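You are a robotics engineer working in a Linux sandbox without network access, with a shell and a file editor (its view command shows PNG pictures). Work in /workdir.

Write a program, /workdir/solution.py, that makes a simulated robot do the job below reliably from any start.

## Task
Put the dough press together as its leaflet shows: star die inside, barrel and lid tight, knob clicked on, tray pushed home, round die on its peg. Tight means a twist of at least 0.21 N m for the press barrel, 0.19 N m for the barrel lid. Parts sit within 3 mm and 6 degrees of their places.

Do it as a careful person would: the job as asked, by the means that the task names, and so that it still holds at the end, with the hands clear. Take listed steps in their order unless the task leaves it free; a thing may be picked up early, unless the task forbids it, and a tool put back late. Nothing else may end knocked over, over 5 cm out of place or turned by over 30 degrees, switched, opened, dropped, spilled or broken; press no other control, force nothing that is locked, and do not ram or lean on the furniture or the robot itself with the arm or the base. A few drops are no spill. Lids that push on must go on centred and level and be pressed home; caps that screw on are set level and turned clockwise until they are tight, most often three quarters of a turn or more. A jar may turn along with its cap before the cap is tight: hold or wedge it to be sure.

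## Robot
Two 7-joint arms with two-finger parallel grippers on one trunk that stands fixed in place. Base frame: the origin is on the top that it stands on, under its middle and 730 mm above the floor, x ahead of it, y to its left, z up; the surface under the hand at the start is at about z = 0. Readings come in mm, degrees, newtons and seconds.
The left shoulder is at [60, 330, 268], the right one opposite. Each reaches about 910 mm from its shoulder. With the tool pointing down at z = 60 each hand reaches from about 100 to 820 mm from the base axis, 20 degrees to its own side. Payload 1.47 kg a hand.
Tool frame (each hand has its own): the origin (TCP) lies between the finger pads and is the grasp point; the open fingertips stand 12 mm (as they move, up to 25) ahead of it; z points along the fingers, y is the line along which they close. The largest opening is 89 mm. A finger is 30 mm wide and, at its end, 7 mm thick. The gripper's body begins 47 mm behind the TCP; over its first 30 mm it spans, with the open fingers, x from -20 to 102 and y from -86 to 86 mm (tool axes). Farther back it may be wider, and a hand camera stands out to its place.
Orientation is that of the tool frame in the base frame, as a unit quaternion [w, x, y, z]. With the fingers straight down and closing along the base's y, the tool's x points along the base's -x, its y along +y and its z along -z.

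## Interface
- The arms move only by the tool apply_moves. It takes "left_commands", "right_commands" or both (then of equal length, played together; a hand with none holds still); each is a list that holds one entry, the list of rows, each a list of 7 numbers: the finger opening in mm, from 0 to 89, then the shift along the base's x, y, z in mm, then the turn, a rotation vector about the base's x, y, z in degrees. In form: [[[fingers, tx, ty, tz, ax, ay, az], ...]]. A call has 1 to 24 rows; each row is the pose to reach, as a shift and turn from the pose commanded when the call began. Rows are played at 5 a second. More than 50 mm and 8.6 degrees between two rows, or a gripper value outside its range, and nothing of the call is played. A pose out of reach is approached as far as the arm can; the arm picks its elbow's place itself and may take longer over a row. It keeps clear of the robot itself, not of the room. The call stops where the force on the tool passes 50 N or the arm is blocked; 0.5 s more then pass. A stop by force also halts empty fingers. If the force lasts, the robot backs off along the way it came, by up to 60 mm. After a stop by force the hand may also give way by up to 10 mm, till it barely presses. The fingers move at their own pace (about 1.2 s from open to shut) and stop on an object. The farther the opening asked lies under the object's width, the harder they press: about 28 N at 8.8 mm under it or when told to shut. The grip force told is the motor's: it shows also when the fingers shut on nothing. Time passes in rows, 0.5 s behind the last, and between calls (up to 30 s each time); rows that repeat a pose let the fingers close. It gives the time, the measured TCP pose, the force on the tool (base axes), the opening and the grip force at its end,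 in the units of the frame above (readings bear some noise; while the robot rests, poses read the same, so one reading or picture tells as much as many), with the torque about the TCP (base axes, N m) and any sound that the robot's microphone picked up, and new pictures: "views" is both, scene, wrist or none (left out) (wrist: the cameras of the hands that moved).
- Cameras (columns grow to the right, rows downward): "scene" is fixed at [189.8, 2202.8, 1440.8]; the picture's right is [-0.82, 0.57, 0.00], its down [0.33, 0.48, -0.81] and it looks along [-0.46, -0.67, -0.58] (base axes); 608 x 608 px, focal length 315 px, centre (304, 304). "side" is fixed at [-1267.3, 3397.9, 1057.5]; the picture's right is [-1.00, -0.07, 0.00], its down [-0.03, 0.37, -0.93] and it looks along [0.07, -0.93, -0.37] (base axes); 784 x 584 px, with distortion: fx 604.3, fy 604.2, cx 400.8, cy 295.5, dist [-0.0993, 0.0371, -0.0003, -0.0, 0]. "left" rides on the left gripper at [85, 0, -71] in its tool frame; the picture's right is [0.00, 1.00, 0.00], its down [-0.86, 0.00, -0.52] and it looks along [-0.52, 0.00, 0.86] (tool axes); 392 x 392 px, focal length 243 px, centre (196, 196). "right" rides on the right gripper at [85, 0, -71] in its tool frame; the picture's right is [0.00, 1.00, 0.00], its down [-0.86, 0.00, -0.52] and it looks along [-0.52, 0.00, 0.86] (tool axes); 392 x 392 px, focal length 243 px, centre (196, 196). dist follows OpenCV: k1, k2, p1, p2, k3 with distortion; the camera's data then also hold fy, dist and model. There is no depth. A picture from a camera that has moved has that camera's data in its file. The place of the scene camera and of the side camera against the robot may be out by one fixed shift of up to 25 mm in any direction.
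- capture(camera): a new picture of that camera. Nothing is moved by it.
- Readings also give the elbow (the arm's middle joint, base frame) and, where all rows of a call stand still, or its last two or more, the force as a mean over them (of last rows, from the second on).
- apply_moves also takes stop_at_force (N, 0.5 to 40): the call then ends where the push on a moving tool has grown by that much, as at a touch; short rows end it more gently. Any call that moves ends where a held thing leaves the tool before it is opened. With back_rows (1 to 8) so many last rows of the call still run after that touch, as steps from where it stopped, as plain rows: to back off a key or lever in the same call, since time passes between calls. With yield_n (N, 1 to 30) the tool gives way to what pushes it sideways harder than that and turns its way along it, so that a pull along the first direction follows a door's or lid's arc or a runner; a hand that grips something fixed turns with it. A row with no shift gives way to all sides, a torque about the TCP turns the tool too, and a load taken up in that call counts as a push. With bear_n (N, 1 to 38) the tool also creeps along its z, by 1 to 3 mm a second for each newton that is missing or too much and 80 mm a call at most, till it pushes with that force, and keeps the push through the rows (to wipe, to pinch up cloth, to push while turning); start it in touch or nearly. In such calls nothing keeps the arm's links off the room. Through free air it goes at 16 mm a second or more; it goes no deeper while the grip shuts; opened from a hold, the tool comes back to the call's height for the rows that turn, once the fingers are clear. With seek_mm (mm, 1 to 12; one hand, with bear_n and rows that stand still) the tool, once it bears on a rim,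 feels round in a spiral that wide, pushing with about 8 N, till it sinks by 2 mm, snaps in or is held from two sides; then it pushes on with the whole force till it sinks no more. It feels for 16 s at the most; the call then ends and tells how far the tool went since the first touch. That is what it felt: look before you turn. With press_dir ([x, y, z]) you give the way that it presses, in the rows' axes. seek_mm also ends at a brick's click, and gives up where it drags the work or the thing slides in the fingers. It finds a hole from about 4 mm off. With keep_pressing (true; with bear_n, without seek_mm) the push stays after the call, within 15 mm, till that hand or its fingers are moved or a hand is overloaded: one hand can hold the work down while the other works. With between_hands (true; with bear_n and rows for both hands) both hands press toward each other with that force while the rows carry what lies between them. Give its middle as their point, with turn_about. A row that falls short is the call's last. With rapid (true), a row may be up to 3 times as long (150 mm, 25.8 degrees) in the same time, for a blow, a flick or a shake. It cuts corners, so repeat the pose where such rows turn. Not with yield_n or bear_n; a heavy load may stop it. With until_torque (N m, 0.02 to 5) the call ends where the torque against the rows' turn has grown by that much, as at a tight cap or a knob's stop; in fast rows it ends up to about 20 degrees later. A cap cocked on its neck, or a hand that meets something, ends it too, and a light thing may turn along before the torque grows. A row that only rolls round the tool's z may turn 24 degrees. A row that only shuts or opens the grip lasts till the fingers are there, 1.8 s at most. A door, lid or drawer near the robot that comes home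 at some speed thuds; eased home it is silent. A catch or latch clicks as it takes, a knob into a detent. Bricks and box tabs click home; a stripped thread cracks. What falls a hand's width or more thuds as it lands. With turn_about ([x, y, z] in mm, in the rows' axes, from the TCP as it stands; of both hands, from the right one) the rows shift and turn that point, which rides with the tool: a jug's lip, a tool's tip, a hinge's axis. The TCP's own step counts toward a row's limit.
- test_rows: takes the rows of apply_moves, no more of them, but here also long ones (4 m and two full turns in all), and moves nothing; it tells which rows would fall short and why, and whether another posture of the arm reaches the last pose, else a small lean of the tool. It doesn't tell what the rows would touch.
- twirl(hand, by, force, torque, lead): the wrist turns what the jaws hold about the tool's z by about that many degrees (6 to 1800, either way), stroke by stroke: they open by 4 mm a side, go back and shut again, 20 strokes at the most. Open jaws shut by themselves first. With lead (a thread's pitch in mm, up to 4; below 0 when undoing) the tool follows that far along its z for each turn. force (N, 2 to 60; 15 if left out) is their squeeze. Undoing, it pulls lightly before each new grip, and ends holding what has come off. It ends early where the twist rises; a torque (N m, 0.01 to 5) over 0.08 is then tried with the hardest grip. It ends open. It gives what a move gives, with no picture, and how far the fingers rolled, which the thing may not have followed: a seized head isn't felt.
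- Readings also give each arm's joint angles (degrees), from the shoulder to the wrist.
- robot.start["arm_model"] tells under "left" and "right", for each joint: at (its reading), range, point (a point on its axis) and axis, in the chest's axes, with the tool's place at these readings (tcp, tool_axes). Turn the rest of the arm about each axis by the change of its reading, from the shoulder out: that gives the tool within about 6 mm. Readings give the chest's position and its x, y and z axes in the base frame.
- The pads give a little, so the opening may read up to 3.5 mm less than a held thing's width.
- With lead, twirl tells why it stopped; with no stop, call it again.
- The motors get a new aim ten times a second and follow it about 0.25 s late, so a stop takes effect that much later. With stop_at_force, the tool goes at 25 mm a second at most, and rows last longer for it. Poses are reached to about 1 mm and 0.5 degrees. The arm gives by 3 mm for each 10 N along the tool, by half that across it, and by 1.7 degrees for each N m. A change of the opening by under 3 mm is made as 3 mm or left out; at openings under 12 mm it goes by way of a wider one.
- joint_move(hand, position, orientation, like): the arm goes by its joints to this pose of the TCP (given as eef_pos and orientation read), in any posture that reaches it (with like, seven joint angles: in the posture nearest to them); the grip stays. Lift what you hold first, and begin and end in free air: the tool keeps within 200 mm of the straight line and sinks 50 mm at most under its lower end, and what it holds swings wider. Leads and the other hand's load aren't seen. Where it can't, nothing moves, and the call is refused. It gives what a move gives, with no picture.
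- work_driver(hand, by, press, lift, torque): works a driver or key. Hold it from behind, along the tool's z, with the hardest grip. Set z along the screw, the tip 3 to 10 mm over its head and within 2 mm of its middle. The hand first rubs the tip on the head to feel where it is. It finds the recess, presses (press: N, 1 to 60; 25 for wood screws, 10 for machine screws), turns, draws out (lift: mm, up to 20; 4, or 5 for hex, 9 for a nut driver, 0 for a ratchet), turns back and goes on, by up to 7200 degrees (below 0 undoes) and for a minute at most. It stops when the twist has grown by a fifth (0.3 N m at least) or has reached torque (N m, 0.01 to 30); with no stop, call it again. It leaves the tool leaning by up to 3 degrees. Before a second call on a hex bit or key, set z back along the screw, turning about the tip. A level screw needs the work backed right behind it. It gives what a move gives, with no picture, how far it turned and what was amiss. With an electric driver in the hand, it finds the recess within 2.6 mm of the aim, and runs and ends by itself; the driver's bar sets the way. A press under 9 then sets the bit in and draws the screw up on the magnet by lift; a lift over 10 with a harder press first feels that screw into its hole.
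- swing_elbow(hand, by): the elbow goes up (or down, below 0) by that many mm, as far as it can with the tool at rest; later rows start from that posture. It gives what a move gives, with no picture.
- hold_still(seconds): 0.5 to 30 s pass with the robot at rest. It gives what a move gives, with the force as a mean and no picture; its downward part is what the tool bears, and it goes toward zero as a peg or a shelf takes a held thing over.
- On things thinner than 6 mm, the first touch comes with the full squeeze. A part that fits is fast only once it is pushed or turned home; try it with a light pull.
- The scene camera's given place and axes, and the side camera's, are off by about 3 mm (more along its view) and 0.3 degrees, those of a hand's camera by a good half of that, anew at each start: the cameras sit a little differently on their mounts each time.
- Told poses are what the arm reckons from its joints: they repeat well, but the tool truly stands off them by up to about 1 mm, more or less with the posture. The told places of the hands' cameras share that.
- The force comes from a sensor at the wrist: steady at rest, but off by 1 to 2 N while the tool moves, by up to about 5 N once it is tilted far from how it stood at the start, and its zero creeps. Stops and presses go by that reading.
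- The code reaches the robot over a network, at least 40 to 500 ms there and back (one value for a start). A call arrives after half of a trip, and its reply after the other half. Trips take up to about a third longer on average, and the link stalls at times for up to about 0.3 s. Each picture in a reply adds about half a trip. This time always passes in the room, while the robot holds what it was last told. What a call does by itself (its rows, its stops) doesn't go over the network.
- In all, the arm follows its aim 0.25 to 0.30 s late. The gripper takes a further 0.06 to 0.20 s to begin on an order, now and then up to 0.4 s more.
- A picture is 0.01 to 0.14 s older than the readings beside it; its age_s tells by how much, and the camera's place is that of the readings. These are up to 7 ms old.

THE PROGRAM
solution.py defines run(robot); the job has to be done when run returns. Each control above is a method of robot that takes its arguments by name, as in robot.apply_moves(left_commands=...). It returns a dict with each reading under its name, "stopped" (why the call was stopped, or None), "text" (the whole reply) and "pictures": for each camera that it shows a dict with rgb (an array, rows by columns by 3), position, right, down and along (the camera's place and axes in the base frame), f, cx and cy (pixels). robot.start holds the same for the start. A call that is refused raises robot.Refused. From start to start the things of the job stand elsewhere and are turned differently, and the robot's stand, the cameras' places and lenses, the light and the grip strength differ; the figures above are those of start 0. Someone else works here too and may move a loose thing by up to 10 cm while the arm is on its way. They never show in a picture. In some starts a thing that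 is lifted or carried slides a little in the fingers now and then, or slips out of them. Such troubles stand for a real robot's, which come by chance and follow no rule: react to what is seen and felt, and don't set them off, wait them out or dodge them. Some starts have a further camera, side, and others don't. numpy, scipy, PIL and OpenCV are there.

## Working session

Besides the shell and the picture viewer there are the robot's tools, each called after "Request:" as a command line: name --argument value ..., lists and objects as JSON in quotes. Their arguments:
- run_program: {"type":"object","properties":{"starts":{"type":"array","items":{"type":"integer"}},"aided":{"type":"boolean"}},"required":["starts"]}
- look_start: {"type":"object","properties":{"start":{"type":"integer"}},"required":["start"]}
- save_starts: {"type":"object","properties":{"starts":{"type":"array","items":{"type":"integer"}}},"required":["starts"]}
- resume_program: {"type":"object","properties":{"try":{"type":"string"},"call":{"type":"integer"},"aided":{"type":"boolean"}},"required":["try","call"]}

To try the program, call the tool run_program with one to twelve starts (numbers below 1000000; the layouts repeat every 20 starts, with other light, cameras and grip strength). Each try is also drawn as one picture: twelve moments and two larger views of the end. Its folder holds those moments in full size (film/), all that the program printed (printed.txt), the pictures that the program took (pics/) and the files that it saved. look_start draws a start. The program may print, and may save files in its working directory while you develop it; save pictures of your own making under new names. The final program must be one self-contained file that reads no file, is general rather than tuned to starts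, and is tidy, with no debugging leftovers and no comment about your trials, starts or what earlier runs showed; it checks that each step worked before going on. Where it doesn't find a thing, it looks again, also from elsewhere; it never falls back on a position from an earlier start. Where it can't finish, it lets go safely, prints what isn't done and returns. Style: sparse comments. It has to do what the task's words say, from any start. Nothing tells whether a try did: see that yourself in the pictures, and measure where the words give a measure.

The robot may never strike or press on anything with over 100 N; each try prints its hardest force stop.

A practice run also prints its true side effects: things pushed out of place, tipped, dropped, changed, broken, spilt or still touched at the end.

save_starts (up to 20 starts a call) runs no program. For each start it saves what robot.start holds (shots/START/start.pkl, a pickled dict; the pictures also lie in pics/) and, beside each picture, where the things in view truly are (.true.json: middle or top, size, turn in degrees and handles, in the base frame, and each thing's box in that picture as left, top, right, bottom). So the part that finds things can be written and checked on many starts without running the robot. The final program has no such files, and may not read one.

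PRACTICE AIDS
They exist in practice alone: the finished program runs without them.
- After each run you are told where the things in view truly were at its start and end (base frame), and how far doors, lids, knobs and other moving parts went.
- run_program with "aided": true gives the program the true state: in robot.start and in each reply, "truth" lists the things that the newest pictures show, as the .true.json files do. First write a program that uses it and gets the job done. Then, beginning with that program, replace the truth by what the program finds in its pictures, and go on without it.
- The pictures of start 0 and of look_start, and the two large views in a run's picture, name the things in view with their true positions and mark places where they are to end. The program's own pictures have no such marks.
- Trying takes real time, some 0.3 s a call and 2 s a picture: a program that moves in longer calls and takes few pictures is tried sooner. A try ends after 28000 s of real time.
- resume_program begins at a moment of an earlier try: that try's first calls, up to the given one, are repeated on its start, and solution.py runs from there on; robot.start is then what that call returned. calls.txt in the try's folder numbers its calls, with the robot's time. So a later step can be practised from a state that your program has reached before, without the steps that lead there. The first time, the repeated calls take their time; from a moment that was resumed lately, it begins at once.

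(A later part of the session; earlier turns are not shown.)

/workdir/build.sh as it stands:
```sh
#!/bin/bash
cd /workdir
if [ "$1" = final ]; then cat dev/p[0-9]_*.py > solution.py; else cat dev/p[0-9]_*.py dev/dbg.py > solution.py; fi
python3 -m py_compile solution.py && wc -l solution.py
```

View /workdir/v/a.png

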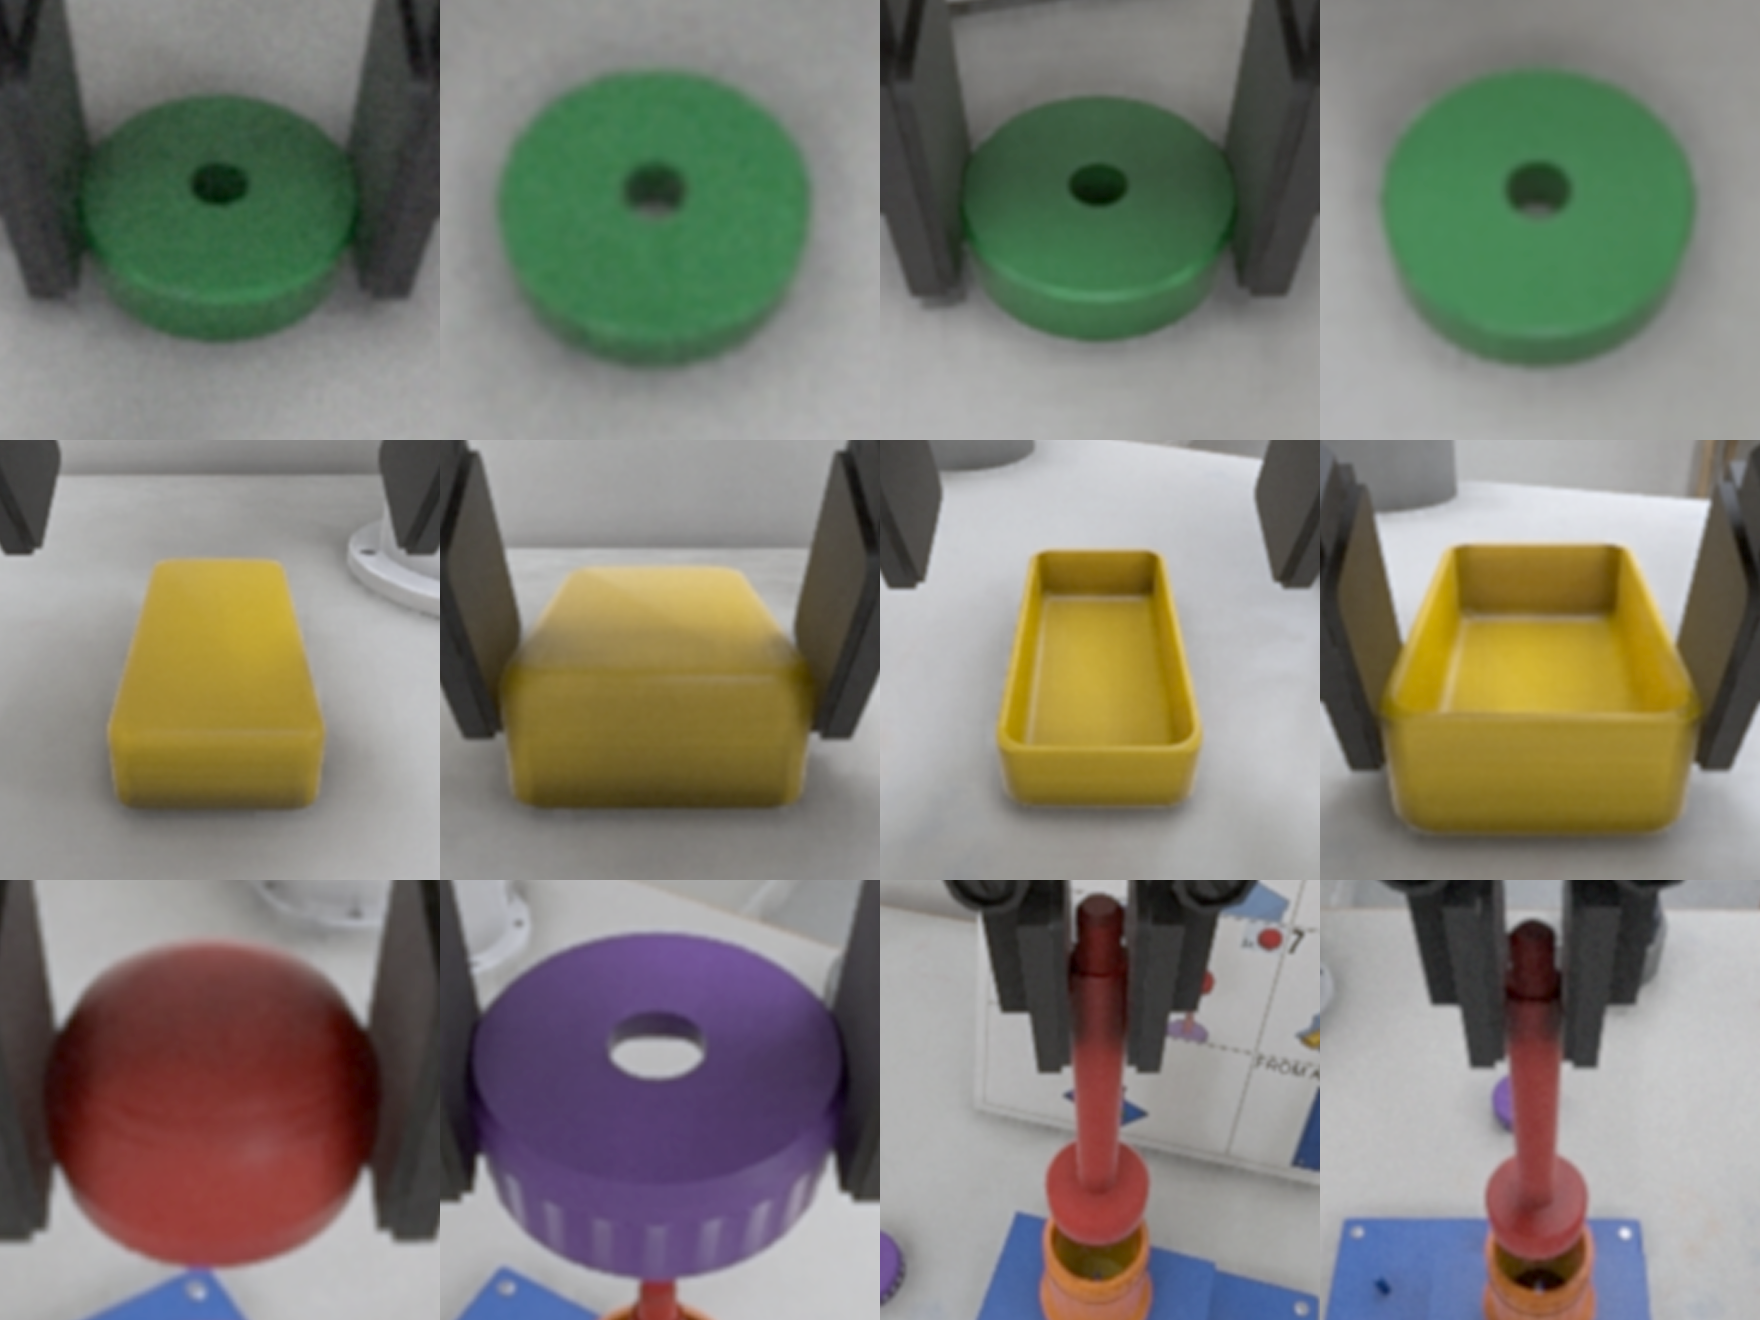

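```bash
cd /workdir/dev; ls -la; wc -l p*.py; cat build.sh; cat p0_head.py p1_shapes.py p2_vision.py
```

```text
total 90688
drwxr-xr-x  2 agent agent     4096 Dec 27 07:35 .
drwxr-xr-x 10 agent agent     4096 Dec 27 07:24 ..
-rw-r--r--  1 agent agent     1764 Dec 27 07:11 common.py
-rw-r--r--  1 agent agent 92692587 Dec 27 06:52 data6.pkl
-rw-r--r--  1 agent agent     2894 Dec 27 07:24 dbg.py
-rw-r--r--  1 agent agent      697 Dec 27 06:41 e1.py
-rw-r--r--  1 agent agent     1648 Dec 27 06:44 e2.py
-rw-r--r--  1 agent agent     3637 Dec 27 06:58 e3.py
-rw-r--r--  1 agent agent     1902 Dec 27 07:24 feas.py
-rw-r--r--  1 agent agent      838 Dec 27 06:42 geo.py
-rw-r--r--  1 agent agent     2703 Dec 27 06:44 kin0.py
-rw-r--r--  1 agent agent     2117 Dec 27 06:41 lib0.py
-rw-r--r--  1 agent agent      666 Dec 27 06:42 mont.py
-rw-r--r--  1 agent agent     1615 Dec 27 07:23 p0_head.py
-rw-r--r--  1 agent agent     2638 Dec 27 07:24 p1_shapes.py
-rw-r--r--  1 agent agent     5368 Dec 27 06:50 p2_vision.py
-rw-r--r--  1 agent agent     8205 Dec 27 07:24 p3_arm.py
-rw-r--r--  1 agent agent    10507 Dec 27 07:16 p4_motion.py
-rw-r--r--  1 agent agent     6086 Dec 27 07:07 p5_find.py
-rw-r--r--  1 agent agent    14206 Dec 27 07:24 p6_hands.py
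-rw-r--r--  1 agent agent     7650 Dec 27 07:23 p7_job.py
-rw-r--r--  1 agent agent     1085 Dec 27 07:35 rep.py
-rw-r--r--  1 agent agent      815 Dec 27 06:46 shots.py
-rw-r--r--  1 agent agent     1115 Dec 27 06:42 t1.py
-rw-r--r--  1 agent agent      973 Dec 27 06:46 t2.py
-rw-r--r--  1 agent agent     2176 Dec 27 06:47 t3.py
-rw-r--r--  1 agent agent     1519 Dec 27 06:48 t4.py
-rw-r--r--  1 agent agent     1507 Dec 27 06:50 t5.py
-rw-r--r--  1 agent agent     2162 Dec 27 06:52 t6.py
-rw-r--r--  1 agent agent     2332 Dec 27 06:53 t7.py
-rw-r--r--  1 agent agent     1044 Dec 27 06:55 t8.py
   66 p0_head.py
   54 p1_shapes.py
  106 p2_vision.py
  156 p3_arm.py
  220 p4_motion.py
  129 p5_find.py
  288 p6_hands.py
  167 p7_job.py
 1186 total
"""Assemble the dough press in the leaflet's order, guided by the two wrist cameras and by touch."""
import itertools
from dataclasses import dataclass

import cv2
import numpy as np
from scipy.ndimage import map_coordinates
from scipy.optimize import least_squares
from scipy.spatial.transform import Rotation

X, Y, Z = np.eye(3)
HANDS = ("left", "right")
DOWN = np.diag([-1.0, 1.0, -1.0])
CAMERA_AT = np.array([85.0, 0.0, -71.0])
CAMERA_ALONG = np.array([-0.515, 0.0, 0.857])


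class Trouble(Exception):
    """A step went wrong; it may be tried again."""


class Awkward(Trouble):
    """A part can't be taken as needed where it is."""


def turn(axis, degrees):
    return Rotation.from_rotvec(np.radians(degrees) * np.asarray(axis, float)).as_matrix()


def rotvec(R):
    return np.degrees(Rotation.from_matrix(R).as_rotvec())


def norm(v):
    return np.linalg.norm(v, axis=-1)


def heading(v):
    return float(np.degrees(np.arctan2(v[1], v[0])))


def wrap(angle, period=360.0):
    return (angle + period / 2) % period - period / 2


def tip_reach(opening):
    """How far the fingertips stand ahead of the TCP."""
    return float(np.interp(opening, [0, 12, 25, 43, 56, 70, 89], [24.2, 25.0, 25.0, 23.8, 21.5, 18.4, 12.4]))


@dataclass
class Pose:
    p: np.ndarray
    R: np.ndarray

    def __mul__(self, other):
        return Pose(self.at(other.p), self.R @ other.R)

    def at(self, points):
        return np.asarray(points, float) @ self.R.T + self.p

    def inverse(self):
        return Pose(-self.p @ self.R, self.R.T)

    def shifted(self, by):
        return Pose(self.p + by, self.R)


# Shapes, each a list of convex pieces in the part's own frame (origin under its foot, z up)

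def lathe(*rings):
    a = np.linspace(0, 2 * np.pi, 40, endpoint=False)
    return np.vstack([np.c_[r * np.cos(a), r * np.sin(a), np.full(len(a), z)] for r, z in rings])


def slab(x0, x1, y0, y1, z0, z1, corner=0.0):
    points = []
    for k, (x, y) in enumerate([(x1 - corner, y1 - corner), (x0 + corner, y1 - corner),
                                (x0 + corner, y0 + corner), (x1 - corner, y0 + corner)]):
        for a in np.radians(90 * k + np.linspace(0, 90, 4 if corner else 1)):
            points += [[x + corner * np.cos(a), y + corner * np.sin(a), z] for z in (z0, z1)]
    return np.array(points)


@dataclass
class Part:
    colour: str
    pieces: list
    width: float
    height: float
    face: np.ndarray = None


PARTS = {
    "star die": Part("yellow", [lathe((21.5, 0), (21.5, 12))], 43, 12, lathe((21.5, 12))),
    "press barrel": Part("orange", [lathe((29.5, 0), (29.5, 24)), lathe((23.5, 10), (23.5, 90)),
                                    lathe((22, 80), (22, 105))], 47, 105),
    "plunger": Part("red", [lathe((17.5, 0), (17.5, 12)), lathe((6, 5), (6, 109)), lathe((5, 100), (5, 123), (3, 125))],
                    12, 125),
    "barrel lid": Part("purple", [lathe((28, 0), (28, 18.5), (26.8, 20))], 56, 20, lathe((27, 20))),
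    "palm knob": Part("red", [lathe((14, 0), (17, 4), (19.7, 10), (20.6, 15), (19.7, 21), (16.3, 26), (10, 29), (3, 30))],
                      41, 30),
    "catch tray": Part("yellow", [np.vstack([slab(-57.5, 57.5, -28, 28, 25, 26, 7), slab(-55, 55, -25.5, 25.5, 0, 1, 6)])],
                       56, 26, slab(-57.5, 57.5, -28, 28, 26, 26, 7)),
    "round die": Part("green", [lathe((21.5, 0), (21.5, 12))], 43, 12, lathe((21.5, 12))),
}

# The stand's frame: origin on the table under the neck, x toward the leaflet
PLATE_TOP, NECK_TOP, PEG_TOP = 12.0, 87.0, 40.0
PEG = np.array([-30.0, -104.0, 0.0])
STAND = [slab(-83.7, 58.5, -142.7, 74.0, 0.5, 10.2, 4.5), slab(-82.2, 57.0, -141.2, 72.5, 0, 11.7, 3.5),
         slab(-35, 41, -62.2, 63.2, 64.5, 72.1), lathe((25.5, 72), (25.5, NECK_TOP)),
         slab(-32, 38, 46, 58, 12, 72), slab(-32, 38, -58, -46, 12, 72)]
# Keep-out zone over the other kit on the bench
NEXT_KIT = [slab(-142, -40, 458, 1200, 0, 24), slab(-40, 60, 461, 1200, 0, 62), slab(60, 140, 475, 1200, 0, 138),
            slab(140, 400, 480, 1200, 0, 280)]

# The leaflet's frame: origin under the middle of its foot; it leans back by 30 degrees
LEAN = np.tan(np.radians(30))
LEAFLET_PLAN = np.array([[LEAN * z, y, z] for y in (-152, -48) for z in (14, 75)])


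# Vision

HUES = {"red": (2, 11), "orange": (22, 9), "yellow": (45, 11), "green": (133, 25),
        "blue": (222, 14), "purple": (265, 18)}


@dataclass
class Blob:
    area: int
    centre: np.ndarray
    outline: np.ndarray
    hidden: float


class View:
    """One wrist picture: its camera, its coloured blobs and their sub-pixel outlines."""

    def __init__(self, picture, tool, opening, fix=None):
        axes = np.array([picture["right"], picture["down"], picture["along"]], float).T
        self.told = Pose(np.array(picture["position"], float), Rotation.from_matrix(axes).as_matrix())
        self.camera = self.told * fix if fix else self.told
        self.f, self.middle = float(picture["f"]), np.array([picture["cx"], picture["cy"]]) - 0.5
        self.tool = tool
        rgb = np.asarray(picture["rgb"], np.float32)[..., :3]
        top = rgb.max(2)
        grey = rgb[(top - rgb.min(2) < 0.3 * top) & (top > 50) & (top < 250)]
        if len(grey) > 500:
            rgb = rgb / np.median(grey / grey.mean(1, keepdims=True), 0) * (160 / np.percentile(grey, 70))
        self.rgb = cv2.GaussianBlur(rgb.astype(np.float32), (0, 0), 0.7)
        self.hue, self.saturation, self.value = cv2.split(cv2.cvtColor(self.rgb, cv2.COLOR_RGB2HSV))
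        self.coloured = (self.saturation > 0.3) & (self.saturation * self.value > 16)
        self.blind = self.finger_mask(opening)
        self.cache = {}

    def project(self, points, camera=None):
        c = camera or self.camera
        d = (np.asarray(points, float) - c.p) @ c.R
        return self.middle + self.f * d[..., :2] / np.maximum(d[..., 2:], 8.0)

    def on_level(self, pixels, z):
        pixels = np.asarray(pixels, float)
        rays = np.concatenate([(pixels - self.middle) / self.f, np.ones(pixels.shape[:-1] + (1,))], -1)
        rays = rays @ self.camera.R.T
        return self.camera.p + rays * (z - self.camera.p[2]) / np.minimum(rays[..., 2:], -0.02)

    def paint(self, pieces):
        mask = np.zeros(self.hue.shape, np.uint8)
        for piece in pieces:
            hull = cv2.convexHull(np.clip(self.project(piece), -4000, 4000).astype(np.float32))
            cv2.fillConvexPoly(mask, np.round(hull * 8).astype(np.int32), 1, shift=3)
        return mask > 0

    def finger_mask(self, opening):
        tip, g = tip_reach(opening), opening / 2
        pieces = [slab(-16, 16, g, g + 8, tip - 15, tip), slab(-16, 16, g, g + 15, tip - 52, tip - 13),
                  slab(-16, 16, g - 3, g + 25, tip - 75, tip - 45), slab(-9, 9, g, g + 48, tip - 90, tip - 55)]
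        near = self.paint([self.tool.at(p * [1, s, 1]) for p in pieces for s in (1, -1)])
        near = cv2.dilate(near.astype(np.uint8), np.ones((17, 17), np.uint8)) > 0
        dark = (self.value < 62) & (self.saturation * self.value < 14)
        mask = (near & dark).astype(np.uint8)
        mask = cv2.dilate(cv2.morphologyEx(mask, cv2.MORPH_OPEN, np.ones((3, 3), np.uint8)), np.ones((9, 9), np.uint8))
        mask[:3], mask[-14:], mask[:, :3], mask[:, -3:] = 1, 1, 1, 1
        return mask > 0

    def mask(self, colour):
        hue, spread = HUES[colour]
        return self.coloured & (np.abs(wrap(self.hue - hue)) < spread)

    def blobs(self, colour):
        if colour not in self.cache:
            mask = cv2.morphologyEx(self.mask(colour).astype(np.uint8), cv2.MORPH_OPEN, np.ones((3, 3), np.uint8))
            contours, _ = cv2.findContours(mask, cv2.RETR_EXTERNAL, cv2.CHAIN_APPROX_NONE)
            self.cache[colour] = [self.blob(c[:, 0]) for c in contours if cv2.contourArea(c) >= 30]
        return self.cache[colour]

    def blob(self, contour):
        points = contour.astype(float)
        moments = cv2.moments(contour)
        centre = np.array([moments["m10"], moments["m01"]]) / moments["m00"]
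        along = np.roll(points, -3, 0) - np.roll(points, 3, 0)
        out = np.c_[-along[:, 1], along[:, 0]] / np.maximum(norm(along), 1e-6)[:, None]
        steps = np.arange(-4.0, 3.6, 0.5)
        line = points[:, None] + steps[:, None] * out[:, None]
        rgb = np.stack([map_coordinates(self.rgb[..., k], [line[..., 1], line[..., 0]], order=1, mode="nearest")
                        for k in range(3)], -1)
        chroma = rgb - rgb.mean(-1, keepdims=True)
        inner, outer = chroma[:, :4].mean(1), chroma[:, -2:].mean(1)
        contrast = norm(inner - outer)
        level = np.einsum("nsk,nk->ns", chroma - outer[:, None], inner - outer) / np.maximum(contrast, 1)[:, None] ** 2
        edge = steps[3] + 0.5 * (np.clip((level[:, 3:] - 0.2) / 0.6, 0, 1).sum(1) - 0.5)
        seen = ~self.blind[contour[:, 1], contour[:, 0]]
        good = seen & (contrast > 8)
        return Blob(int(moments["m00"]), centre, (points + edge[:, None] * out)[good], 1 - seen.mean())

    def misfit(self, pixels, pieces, camera=None):
        """Signed distance, in pixels, from the silhouette of these pieces."""
        best = np.full(len(pixels), np.inf)
        for piece in pieces:
            flat = self.project(piece, camera)
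            hull = flat[cv2.convexHull(flat.astype(np.float32), returnPoints=False)[:, 0]]
            edges = np.roll(hull, -1, 0) - hull
            normals = np.c_[edges[:, 1], -edges[:, 0]] / np.maximum(norm(edges), 1e-9)[:, None]
            best = np.minimum(best, (pixels @ normals.T - (hull * normals).sum(1)).max(1))
        return bestcat: build.sh: No such file or directory
```

```bash
cd /workdir/dev; cat p3_arm.py p4_motion.py
```

```text
# Kinematics and clearance

# Balls that cover the right arm at its zero readings, from its foot: link, x, y, z, radius
ARM_BALLS = np.array([
    (0, 0, 0, 200, 52), (0, 0, 15, 267, 62), (1, 0, 85, 267, 55), (1, 0, 85, 330, 52), (1, 0, 60, 385, 52),
    (1, 0, 10, 420, 55), (2, 0, 0, 470, 50), (2, 25, 5, 520, 52), (2, 52, 15, 560, 56), (3, 52, -75, 560, 48),
    (3, 25, -85, 610, 38), (3, 0, -70, 650, 38), (3, -25, 0, 640, 46), (3, -25, 0, 680, 47), (3, -25, 0, 725, 46),
    (4, -25, 0, 775, 44), (4, -25, -35, 815, 40), (4, -25, -70, 855, 36), (4, -25, -70, 904, 40),
    (5, -25, 0, 904, 42), (5, -65, 0, 905, 48), (5, -101, 0, 895, 44), (5, -101, 0, 945, 42),
    (5, -101, 0, 985, 40)], float)
GRIPPER_BALLS = np.array([(0, 0, -5, 42), (0, 50, -55, 40), (0, -50, -55, 40), (0, 0, -90, 55), (0, 0, -150, 48),
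                          (90, 0, -84, 28), (-46, 0, -98, 27)], float)
LINK = np.r_[ARM_BALLS[:, 0], np.full(len(GRIPPER_BALLS), 7)].astype(int)
RADII = np.r_[ARM_BALLS[:, 4], GRIPPER_BALLS[:, 3]]


def hand_balls(opening):
    """Balls that cover the gripper and its camera in the tool frame: x, y, z, radius."""
    tip, g = tip_reach(opening), opening / 2
    side = [(x, g + 3.5, tip - z, 3.8) for x in (-12, -4, 4, 12) for z in (4, 11)]
    side += [(x, g + 7.5, tip - z, 8) for x in (-8, 8) for z in (21, 33, 45)]
    side += [(0, g + 16, tip - 50, 11), (0, g + 27, tip - 64, 11), (0, g + 38, tip - 80, 11), (0, g + 24, -80, 12),
             (3, 27, -75, 27), (0, 15, -102, 37), (0, 8, -135, 41), (0, 48, -168, 13)]
    side += [(x, y, -58, 12) for x in (-10, 17) for y in (13, 39)]
    middle = [(0, 0, -166, 42), (-46, 0, -98, 26), (90, 0, -84, 25), (58, 0, -110, 14)]
    return np.array(side + [(x, -y, z, r) for x, y, z, r in side] + middle, float)


class Arm:
    def __init__(self, start, hand):
        model = start["arm_model"][hand]
        chest = Pose(np.array(start["chest position"], float), np.array(start["chest axes"], float).T)
        self.low, self.high = np.array(model["range"], float).T
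        self.set_axes(chest.at(model["point"]), np.array(model["axis"], float) @ chest.R.T)
        tool_axes = Rotation.from_matrix(chest.R @ np.array(model["tool_axes"], float).T).as_matrix()
        R, t = (a[0] for a in self.frames(-np.array(model["at"], float)))
        self.set_axes(np.einsum("jab,jb->ja", R, self.point) + t, np.einsum("jab,jb->ja", R, self.axis))
        self.tcp = Pose(t[6], R[6]) * Pose(chest.at(model["tcp"]), tool_axes)
        self.foot = self.point[0] * [1, 1, 0]
        self.inward = -np.sign(self.foot[1])
        self.centres = np.vstack([ARM_BALLS[:, 1:4] * [1, self.inward, 1] + self.foot, self.tcp.at(GRIPPER_BALLS[:, :3])])

    def set_axes(self, point, axis):
        self.point, self.axis = point, axis / norm(axis)[:, None]
        self.skew = np.array([np.cross(np.eye(3), a) for a in self.axis])

    def frames(self, q):
        q = np.radians(np.atleast_2d(q))[..., None, None]
        steps = np.eye(3) + np.sin(q) * self.skew + (1 - np.cos(q)) * (self.skew @ self.skew)
        moves = self.point - np.einsum("njab,jb->nja", steps, self.point)
        R, t = [steps[:, 0]], [moves[:, 0]]
        for j in range(1, 7):
            t.append(t[-1] + np.einsum("nab,nb->na", R[-1], moves[:, j]))
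            R.append(R[-1] @ steps[:, j])
        return np.stack(R, 1), np.stack(t, 1)

    def tool(self, q):
        R, t = self.frames(q)
        return R[:, 6] @ self.tcp.p + t[:, 6], R[:, 6] @ self.tcp.R

    def balls(self, q):
        R, t = self.frames(q)
        link = np.minimum(LINK, 6)
        return np.einsum("nmab,mb->nma", R[:, link], self.centres) + t[:, link]

    def seed(self, p, swivel):
        q = np.tile([0.0, -5, 0, 125, 0, 60, 0], (len(p), 1))
        q[:, 0] = self.inward * np.degrees(np.arctan2(*(p - self.foot)[:, 1::-1].T)) - swivel
        q[:, 2] = swivel
        return q

    def solve(self, p, axes, q, rounds=25):
        """Joint angles for many poses at once, the third joint kept as in q; and which were reached."""
        q, free = np.array(q, float), [0, 1, 3, 4, 5]
        for _ in range(rounds):
            R, t = self.frames(q)
            at, z = R[:, 6] @ self.tcp.p + t[:, 6], R[:, 6] @ self.tcp.R[:, 2]
            error = np.concatenate([(p - at) / 300, axes[:, :, 2] - z], 1)
            if np.abs(error).max() < 3e-4:
                break
            spin = np.einsum("njab,jb->nja", R[:, free], self.axis[free])
            pivot = np.einsum("njab,jb->nja", R[:, free], self.point[free]) + t[:, free]
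            J = np.concatenate([np.cross(spin, at[:, None] - pivot) / 300, np.cross(spin, z[:, None])], 2)
            step = np.linalg.solve(J @ J.transpose(0, 2, 1) + 5e-4 * np.eye(5), J @ error[..., None])[..., 0]
            q[:, free] += np.degrees(step / np.maximum(1, np.abs(step).max(1, keepdims=True) / 0.5))
            q[:, :6] = np.clip(q[:, :6], self.low[:6], self.high[:6])
        now = self.tool(q)[1]
        roll = np.degrees(np.arctan2((axes[:, :, 0] * now[:, :, 1]).sum(1), (axes[:, :, 0] * now[:, :, 0]).sum(1)))
        q[:, 6] = wrap(q[:, 6] + roll * np.sign(self.axis[6] @ self.tcp.R[:, 2]))
        return q, norm(error) < 3e-3

    def strain(self, q):
        """How awkward a posture is."""
        room = np.minimum(q - self.low, self.high - q)
        return (np.maximum(0, 35 - room) ** 2).sum(1) / 150 + 100 * (room.min(1) < 3) \
            + np.abs(q[:, 2]) / 60 + np.maximum(0, 25 - np.abs(q[:, 5])) / 5 + (np.abs(q[:, 4]) / 90) ** 2 \
            + np.maximum(0, -q[:, 1] - 45) / 10 + np.maximum(0, 45 - q[:, 3]) / 10


def solid_distance(points, pose, pieces):
    """Distance to convex pieces, each taken as its bounding box cut by its bounding cylinder."""
    local = (points - pose.p) @ pose.R
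    radial = norm(local[..., :2])
    best = np.inf
    for piece in pieces:
        low, high = piece.min(0), piece.max(0)
        d = np.maximum(low - local, local - high)
        box = norm(np.maximum(d, 0)) + np.minimum(d.max(-1), 0)
        r = radial - norm(piece[:, :2]).max()
        tube = np.hypot(np.maximum(r, 0), np.maximum(d[..., 2], 0)) + np.minimum(np.maximum(r, d[..., 2]), 0)
        best = np.minimum(best, np.maximum(box, tube))
    return best


def rod_distance(points, a, b, radius):
    a, b = np.asarray(a, float), np.asarray(b, float)
    share = np.clip((points - a) @ (b - a) / ((b - a) @ (b - a)), 0, 1)
    return norm(points - a - share[..., None] * (b - a)) - radius


class Bench:
    """What is known of the table: the stand, the leaflet and where each part is."""

    def __init__(self):
        self.stand = None
        self.leaflet = None
        self.parts = {}

    def leaflet_distance(self, points):
        if self.leaflet is not None:
            (x, y, z), half = np.moveaxis(points - self.leaflet.p, -1, 0), 220
        else:
            foot = 420 if self.stand is None else self.stand.p[0] + 90
            (x, y, z), half = np.moveaxis(points - foot * X, -1, 0), 2000
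        d = np.stack([(LEAN * z - x) / np.hypot(1, LEAN) - 8, np.abs(y) - half, z - 268], -1)
        return norm(np.maximum(d, 0)) + np.minimum(d.max(-1), 0)

    def room_distance(self, points):
        """Distance to the walls, the leaflet and the camera post."""
        front, right = (630, -490) if self.stand is None else self.stand.p[:2] + [371, -578]
        walls = np.minimum(front - points[..., 0], points[..., 1] - right)
        post = np.minimum(rod_distance(points, [0, 0, 0], [0, 0, 90], 55),
                          rod_distance(points, [-30, 0, 100], [-110, 0, 800], 50))
        return np.minimum(np.minimum(walls, post), self.leaflet_distance(points))

    def clutter_distance(self, points, skip=()):
        """Distance to the stand, the parts and the kit next door."""
        if self.stand is None:
            return points[..., 2] - 150
        best = solid_distance(points, self.stand, STAND + [lathe((4, 0), (4, PEG_TOP)) + PEG])
        for name, pose in self.parts.items():
            if name not in skip:
                best = np.minimum(best, solid_distance(points, pose, PARTS[name].pieces))
        return np.minimum(best, solid_distance(points, self.stand, NEXT_KIT))


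# Motion

CRUISE = 150.0
SWIVELS = (0.0, 25.0, -25.0, 55.0, -55.0)


def other(hand):
    return HANDS[hand == "left"]


def between(ours, theirs):
    """Room between two arms' balls, for many postures of the first."""
    return (norm(ours[:, :, None] - theirs) - RADII[:, None] - RADII).min((1, 2)) - 20


class Mover:
    """Both arms: readings, clearance-checked joint moves and straight moves."""

    def __init__(self, robot, bench):
        self.robot, self.bench = robot, bench
        self.state = dict(robot.start)
        self.arms = {h: Arm(robot.start, h) for h in HANDS}
        self.aim = {h: self.pose(h) for h in HANDS}
        self.opening = {h: min(89.0, self.width(h)) for h in HANDS}
        self.load = {h: None for h in HANDS}
        self.fix = {h: None for h in HANDS}
        self.parked = set()
        self.random = np.random.default_rng(0)

    def call(self, control, **arguments):
        try:
            reply = getattr(self.robot, control)(**arguments)
        except self.robot.Refused as refusal:
            raise Trouble(f"{control} was refused: {refusal}") from None
        self.state.update(reply)
        return reply

    def pose(self, hand):
        w, x, y, z = self.state[hand + "_orientation"]
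        return Pose(np.array(self.state[hand + "_eef_pos"], float), Rotation.from_quat([x, y, z, w]).as_matrix())

    def joints(self, hand):
        return np.array(self.state[hand + "_joint angles"], float)

    def width(self, hand):
        return float(self.state[hand + "_grip_width"])

    def force(self, hand):
        return np.array(self.state[hand + "_force"], float)

    def aimed(self, hand, goal=None):
        """Rows count from the commanded pose, so keep track of it."""
        now = self.pose(hand)
        near = goal is not None and norm(goal.p - now.p) < 2.5 and norm(rotvec(goal.R @ now.R.T)) < 1.5
        self.aim[hand] = goal if near else now

    def play(self, hand, rows, **options):
        aim, last = self.aim[hand], rows[-1]
        commands = [[float(v) for v in (self.opening[hand], *row)] for row in rows]
        reply = self.call("apply_moves", **{hand + "_commands": [commands]}, **options)
        free = not reply["stopped"] and set(options) <= {"stop_at_force"}
        self.aimed(hand, Pose(aim.p + last[:3], turn(last[3:], 1) @ aim.R) if free else None)
        return reply

    def grip(self, hand, opening):
        self.opening[hand] = opening
        return self.play(hand, [np.zeros(6)] * 2)

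    def line(self, hand, goal, step=25.0, **options):
        """Straight move; returns why it stopped early, or None."""
        for _ in range(12):
            now = self.aim[hand]
            way = np.r_[goal.p - now.p, rotvec(goal.R @ now.R.T)]
            count = int(np.ceil(max(norm(way[:3]) / step, norm(way[3:]) / 6, 1)))
            rows = [way * (k + 1) / count for k in range(min(count, 23))]
            stopped = self.play(hand, rows + rows[-1:], **options)["stopped"]
            if stopped or len(rows) == count:
                return stopped
        return "the goal was not reached"

    def go(self, hand, goal, step=25.0):
        for _ in range(2):
            stopped = self.line(hand, goal, step)
            if stopped:
                raise Trouble(f"the {hand} hand was stopped: {stopped}")
            if norm(self.pose(hand).p - goal.p) < 3:
                return
        raise Trouble(f"the {hand} hand did not get there")

    def look(self, hand):
        self.call("hold_still", seconds=0.5)
        picture = self.call("capture", camera=hand)["pictures"][hand]
        return View(picture, self.pose(hand), self.width(hand), self.fix[hand])

    def tool_balls(self, hand):
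        balls = hand_balls(self.width(hand))
        if self.load[hand] is None:
            return balls
        name, grasp = self.load[hand]
        points = grasp.at(np.vstack(PARTS[name].pieces)[::3])
        return np.vstack([balls, np.c_[points, np.full(len(points), 3.0)]])

    def tool_gap(self, poses, balls, skip=()):
        """Room round the gripper at many poses: toward things, and toward the table."""
        centres = np.array([pose.at(balls[:, :3]) for pose in poses])
        gap = np.minimum(self.bench.room_distance(centres), self.bench.clutter_distance(centres, skip))
        for arm in self.arms.values():
            gap = np.minimum(gap, rod_distance(centres, arm.foot, arm.foot + 260 * Z, 62))
        return (gap - balls[:, 3]).min(1), (centres[..., 2] - balls[:, 3]).min(1)

    def arm_gap(self, hand, q):
        """Room between the arm and the room, itself and both pedestals, at many postures."""
        centres = self.arms[hand].balls(q)
        gap = (self.bench.room_distance(centres) - RADII)[:, (LINK > 0) & (LINK < 7)].min(1)
        forearm = (LINK > 3) & (LINK < 7)
        low = centres[:, forearm]
        gap = np.minimum(gap, (np.minimum(self.bench.clutter_distance(low), low[..., 2]) - RADII[forearm]).min(1))
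        a, b = np.nonzero((LINK[:, None] - LINK >= 3) & (LINK[:, None] >= 5) & ~((LINK[:, None] == 7) & (LINK == 4)))
        gap = np.minimum(gap, (norm(centres[:, a] - centres[:, b]) - RADII[a] - RADII[b]).min(1) + 10)
        for side, top, radius in ((hand, 200, 52), (other(hand), 330, 115)):
            foot = self.arms[side].foot
            gap = np.minimum(gap, (rod_distance(centres, foot, foot + top * Z, radius) - RADII)[:, LINK > 3].min(1))
        return gap

    def postures(self, hand, tracks):
        """For tracks of equally many poses: the best first posture of each, and the cost of following it."""
        arm, count = self.arms[hand], len(tracks)
        p = np.tile([[pose.p for pose in track] for track in tracks], (len(SWIVELS), 1, 1))
        R = np.tile([[pose.R for pose in track] for track in tracks], (len(SWIVELS), 1, 1, 1))
        q, cost, first = arm.seed(p[:, 0], np.repeat(SWIVELS, count)), np.zeros(len(p)), None
        for k in range(p.shape[1]):
            last = q
            q, reached = arm.solve(p[:, k], R[:, k], q, 10 if k else 25)
            gap = self.arm_gap(hand, q)
            cost = np.maximum(cost, arm.strain(q) + np.maximum(0, 70 - gap) ** 2 / 600 + 100 * (~reached | (gap < 8)))
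            if k:
                cost += 100 * (np.abs(q - last).max(1) > 70)
            else:
                first = q
        best = cost.reshape(-1, count).argmin(0) * count + np.arange(count)
        return first[best], cost[best]

    def cheapest(self, hand, tracks, extra=0.0):
        """Index, posture and cost of the track that suits this arm best."""
        q, cost = self.postures(hand, tracks)
        cost = cost + extra + np.abs(q - self.joints(hand)).max(1) / 150
        best = int(np.argmin(cost))
        return best, q[best], cost[best]

    def path_gap(self, hand, q):
        things, table = self.tool_gap([Pose(*pose) for pose in zip(*self.arms[hand].tool(q))], self.tool_balls(hand))
        theirs = self.arms[other(hand)].balls(self.joints(other(hand)))[0]
        return np.min([things, table - CRUISE + 25, self.arm_gap(hand, q), between(self.arms[hand].balls(q), theirs)], 0)

    def route(self, hand, goal):
        start = self.joints(hand)
        ends = self.path_gap(hand, np.array([start, goal]))

        def clear(corners):
            q = np.vstack([np.linspace(a, b, int(np.abs(a - b).max() / 4) + 2) for a, b in zip(corners, corners[1:])])
            needed = np.minimum(ends[0] - 3 + np.abs(q - start).max(1) / 3, ends[1] - 3 + np.abs(q - goal).max(1) / 3)
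            return (self.path_gap(hand, q) >= np.minimum(22, needed)).all()

        if clear([start, goal]):
            return [goal]
        arm = self.arms[hand]
        for spread in np.repeat([12, 25, 40], 60):
            shares = np.sort(self.random.uniform(0, 1, self.random.integers(1, 3)))[:, None]
            vias = start + shares * (goal - start) + self.random.normal(0, spread, (len(shares), 7))
            vias[:, 3] -= self.random.uniform(0, spread)
            vias = np.clip(vias, arm.low + 10, arm.high - 10)
            if self.path_gap(hand, vias).min() >= 25 and clear([start, *vias, goal]):
                return [*vias, goal]
        raise Trouble(f"no clear way for the {hand} arm")

    def rise(self, hand):
        """Lift straight up till the gripper and its load are at cruising height."""
        lift = CRUISE - self.tool_gap([self.aim[hand]], self.tool_balls(hand))[1][0]
        if lift > 5:
            self.go(hand, self.aim[hand].shifted(lift * Z))

    def follow(self, hand, goal):
        arm = self.arms[hand]
        for corner in self.route(hand, goal):
            start = self.joints(hand)
            legs = int(np.ceil((np.abs(corner - start) / [45, 45, 45, 45, 60, 60, 200]).max() + 1e-6))
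            for q in np.linspace(start, corner, legs + 1)[1:]:
                p, R = (a[0] for a in arm.tool(q))
                x, y, z, w = Rotation.from_matrix(R).as_quat()
                stopped = self.call("joint_move", hand=hand, position=p.tolist(),
                                    orientation=[float(v) for v in (w, x, y, z)], like=q.tolist())["stopped"]
                self.aimed(hand, None if stopped else Pose(p, R))
                if stopped:
                    raise Trouble(f"the {hand} arm was stopped: {stopped}")

    def park(self, hand, posture):
        """Fold the arm away on its own side, clear of the other arm's work under this posture."""
        theirs = self.arms[other(hand)].balls(posture)[0]
        options = np.array([(a, b, 0, d, 0, 180 - d - b - tilt, 0) for a in (40, 20, 0, -15, -35)
                            for b in (-45, -30) for d in (110, 125) for tilt in (0, 20)], float)
        options[:, 6] = np.clip(self.joints(hand)[6], -120, 120)
        options = np.vstack([self.joints(hand), options])
        ours = self.arms[hand].balls(options)
        room = np.min([between(ours, theirs + lift * Z * (LINK > 2)[:, None]) for lift in (-140, -70, 0, 60)], 0)
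        if hand in self.parked and room[0] > 40:
            return
        self.rise(hand)
        p = self.arms[hand].tool(options)[0]
        score = 10 * np.minimum(np.minimum(self.path_gap(hand, options), room), 45) \
            + np.minimum(np.abs(p[:, 1]), 450) - 0.5 * p[:, 0]
        self.follow(hand, options[1 + np.argmax(score[1:])])
        self.parked.add(hand)

    def travel(self, hand, posture):
        self.rise(hand)
        self.park(other(hand), posture)
        self.parked.discard(hand)
        self.follow(hand, posture)
```

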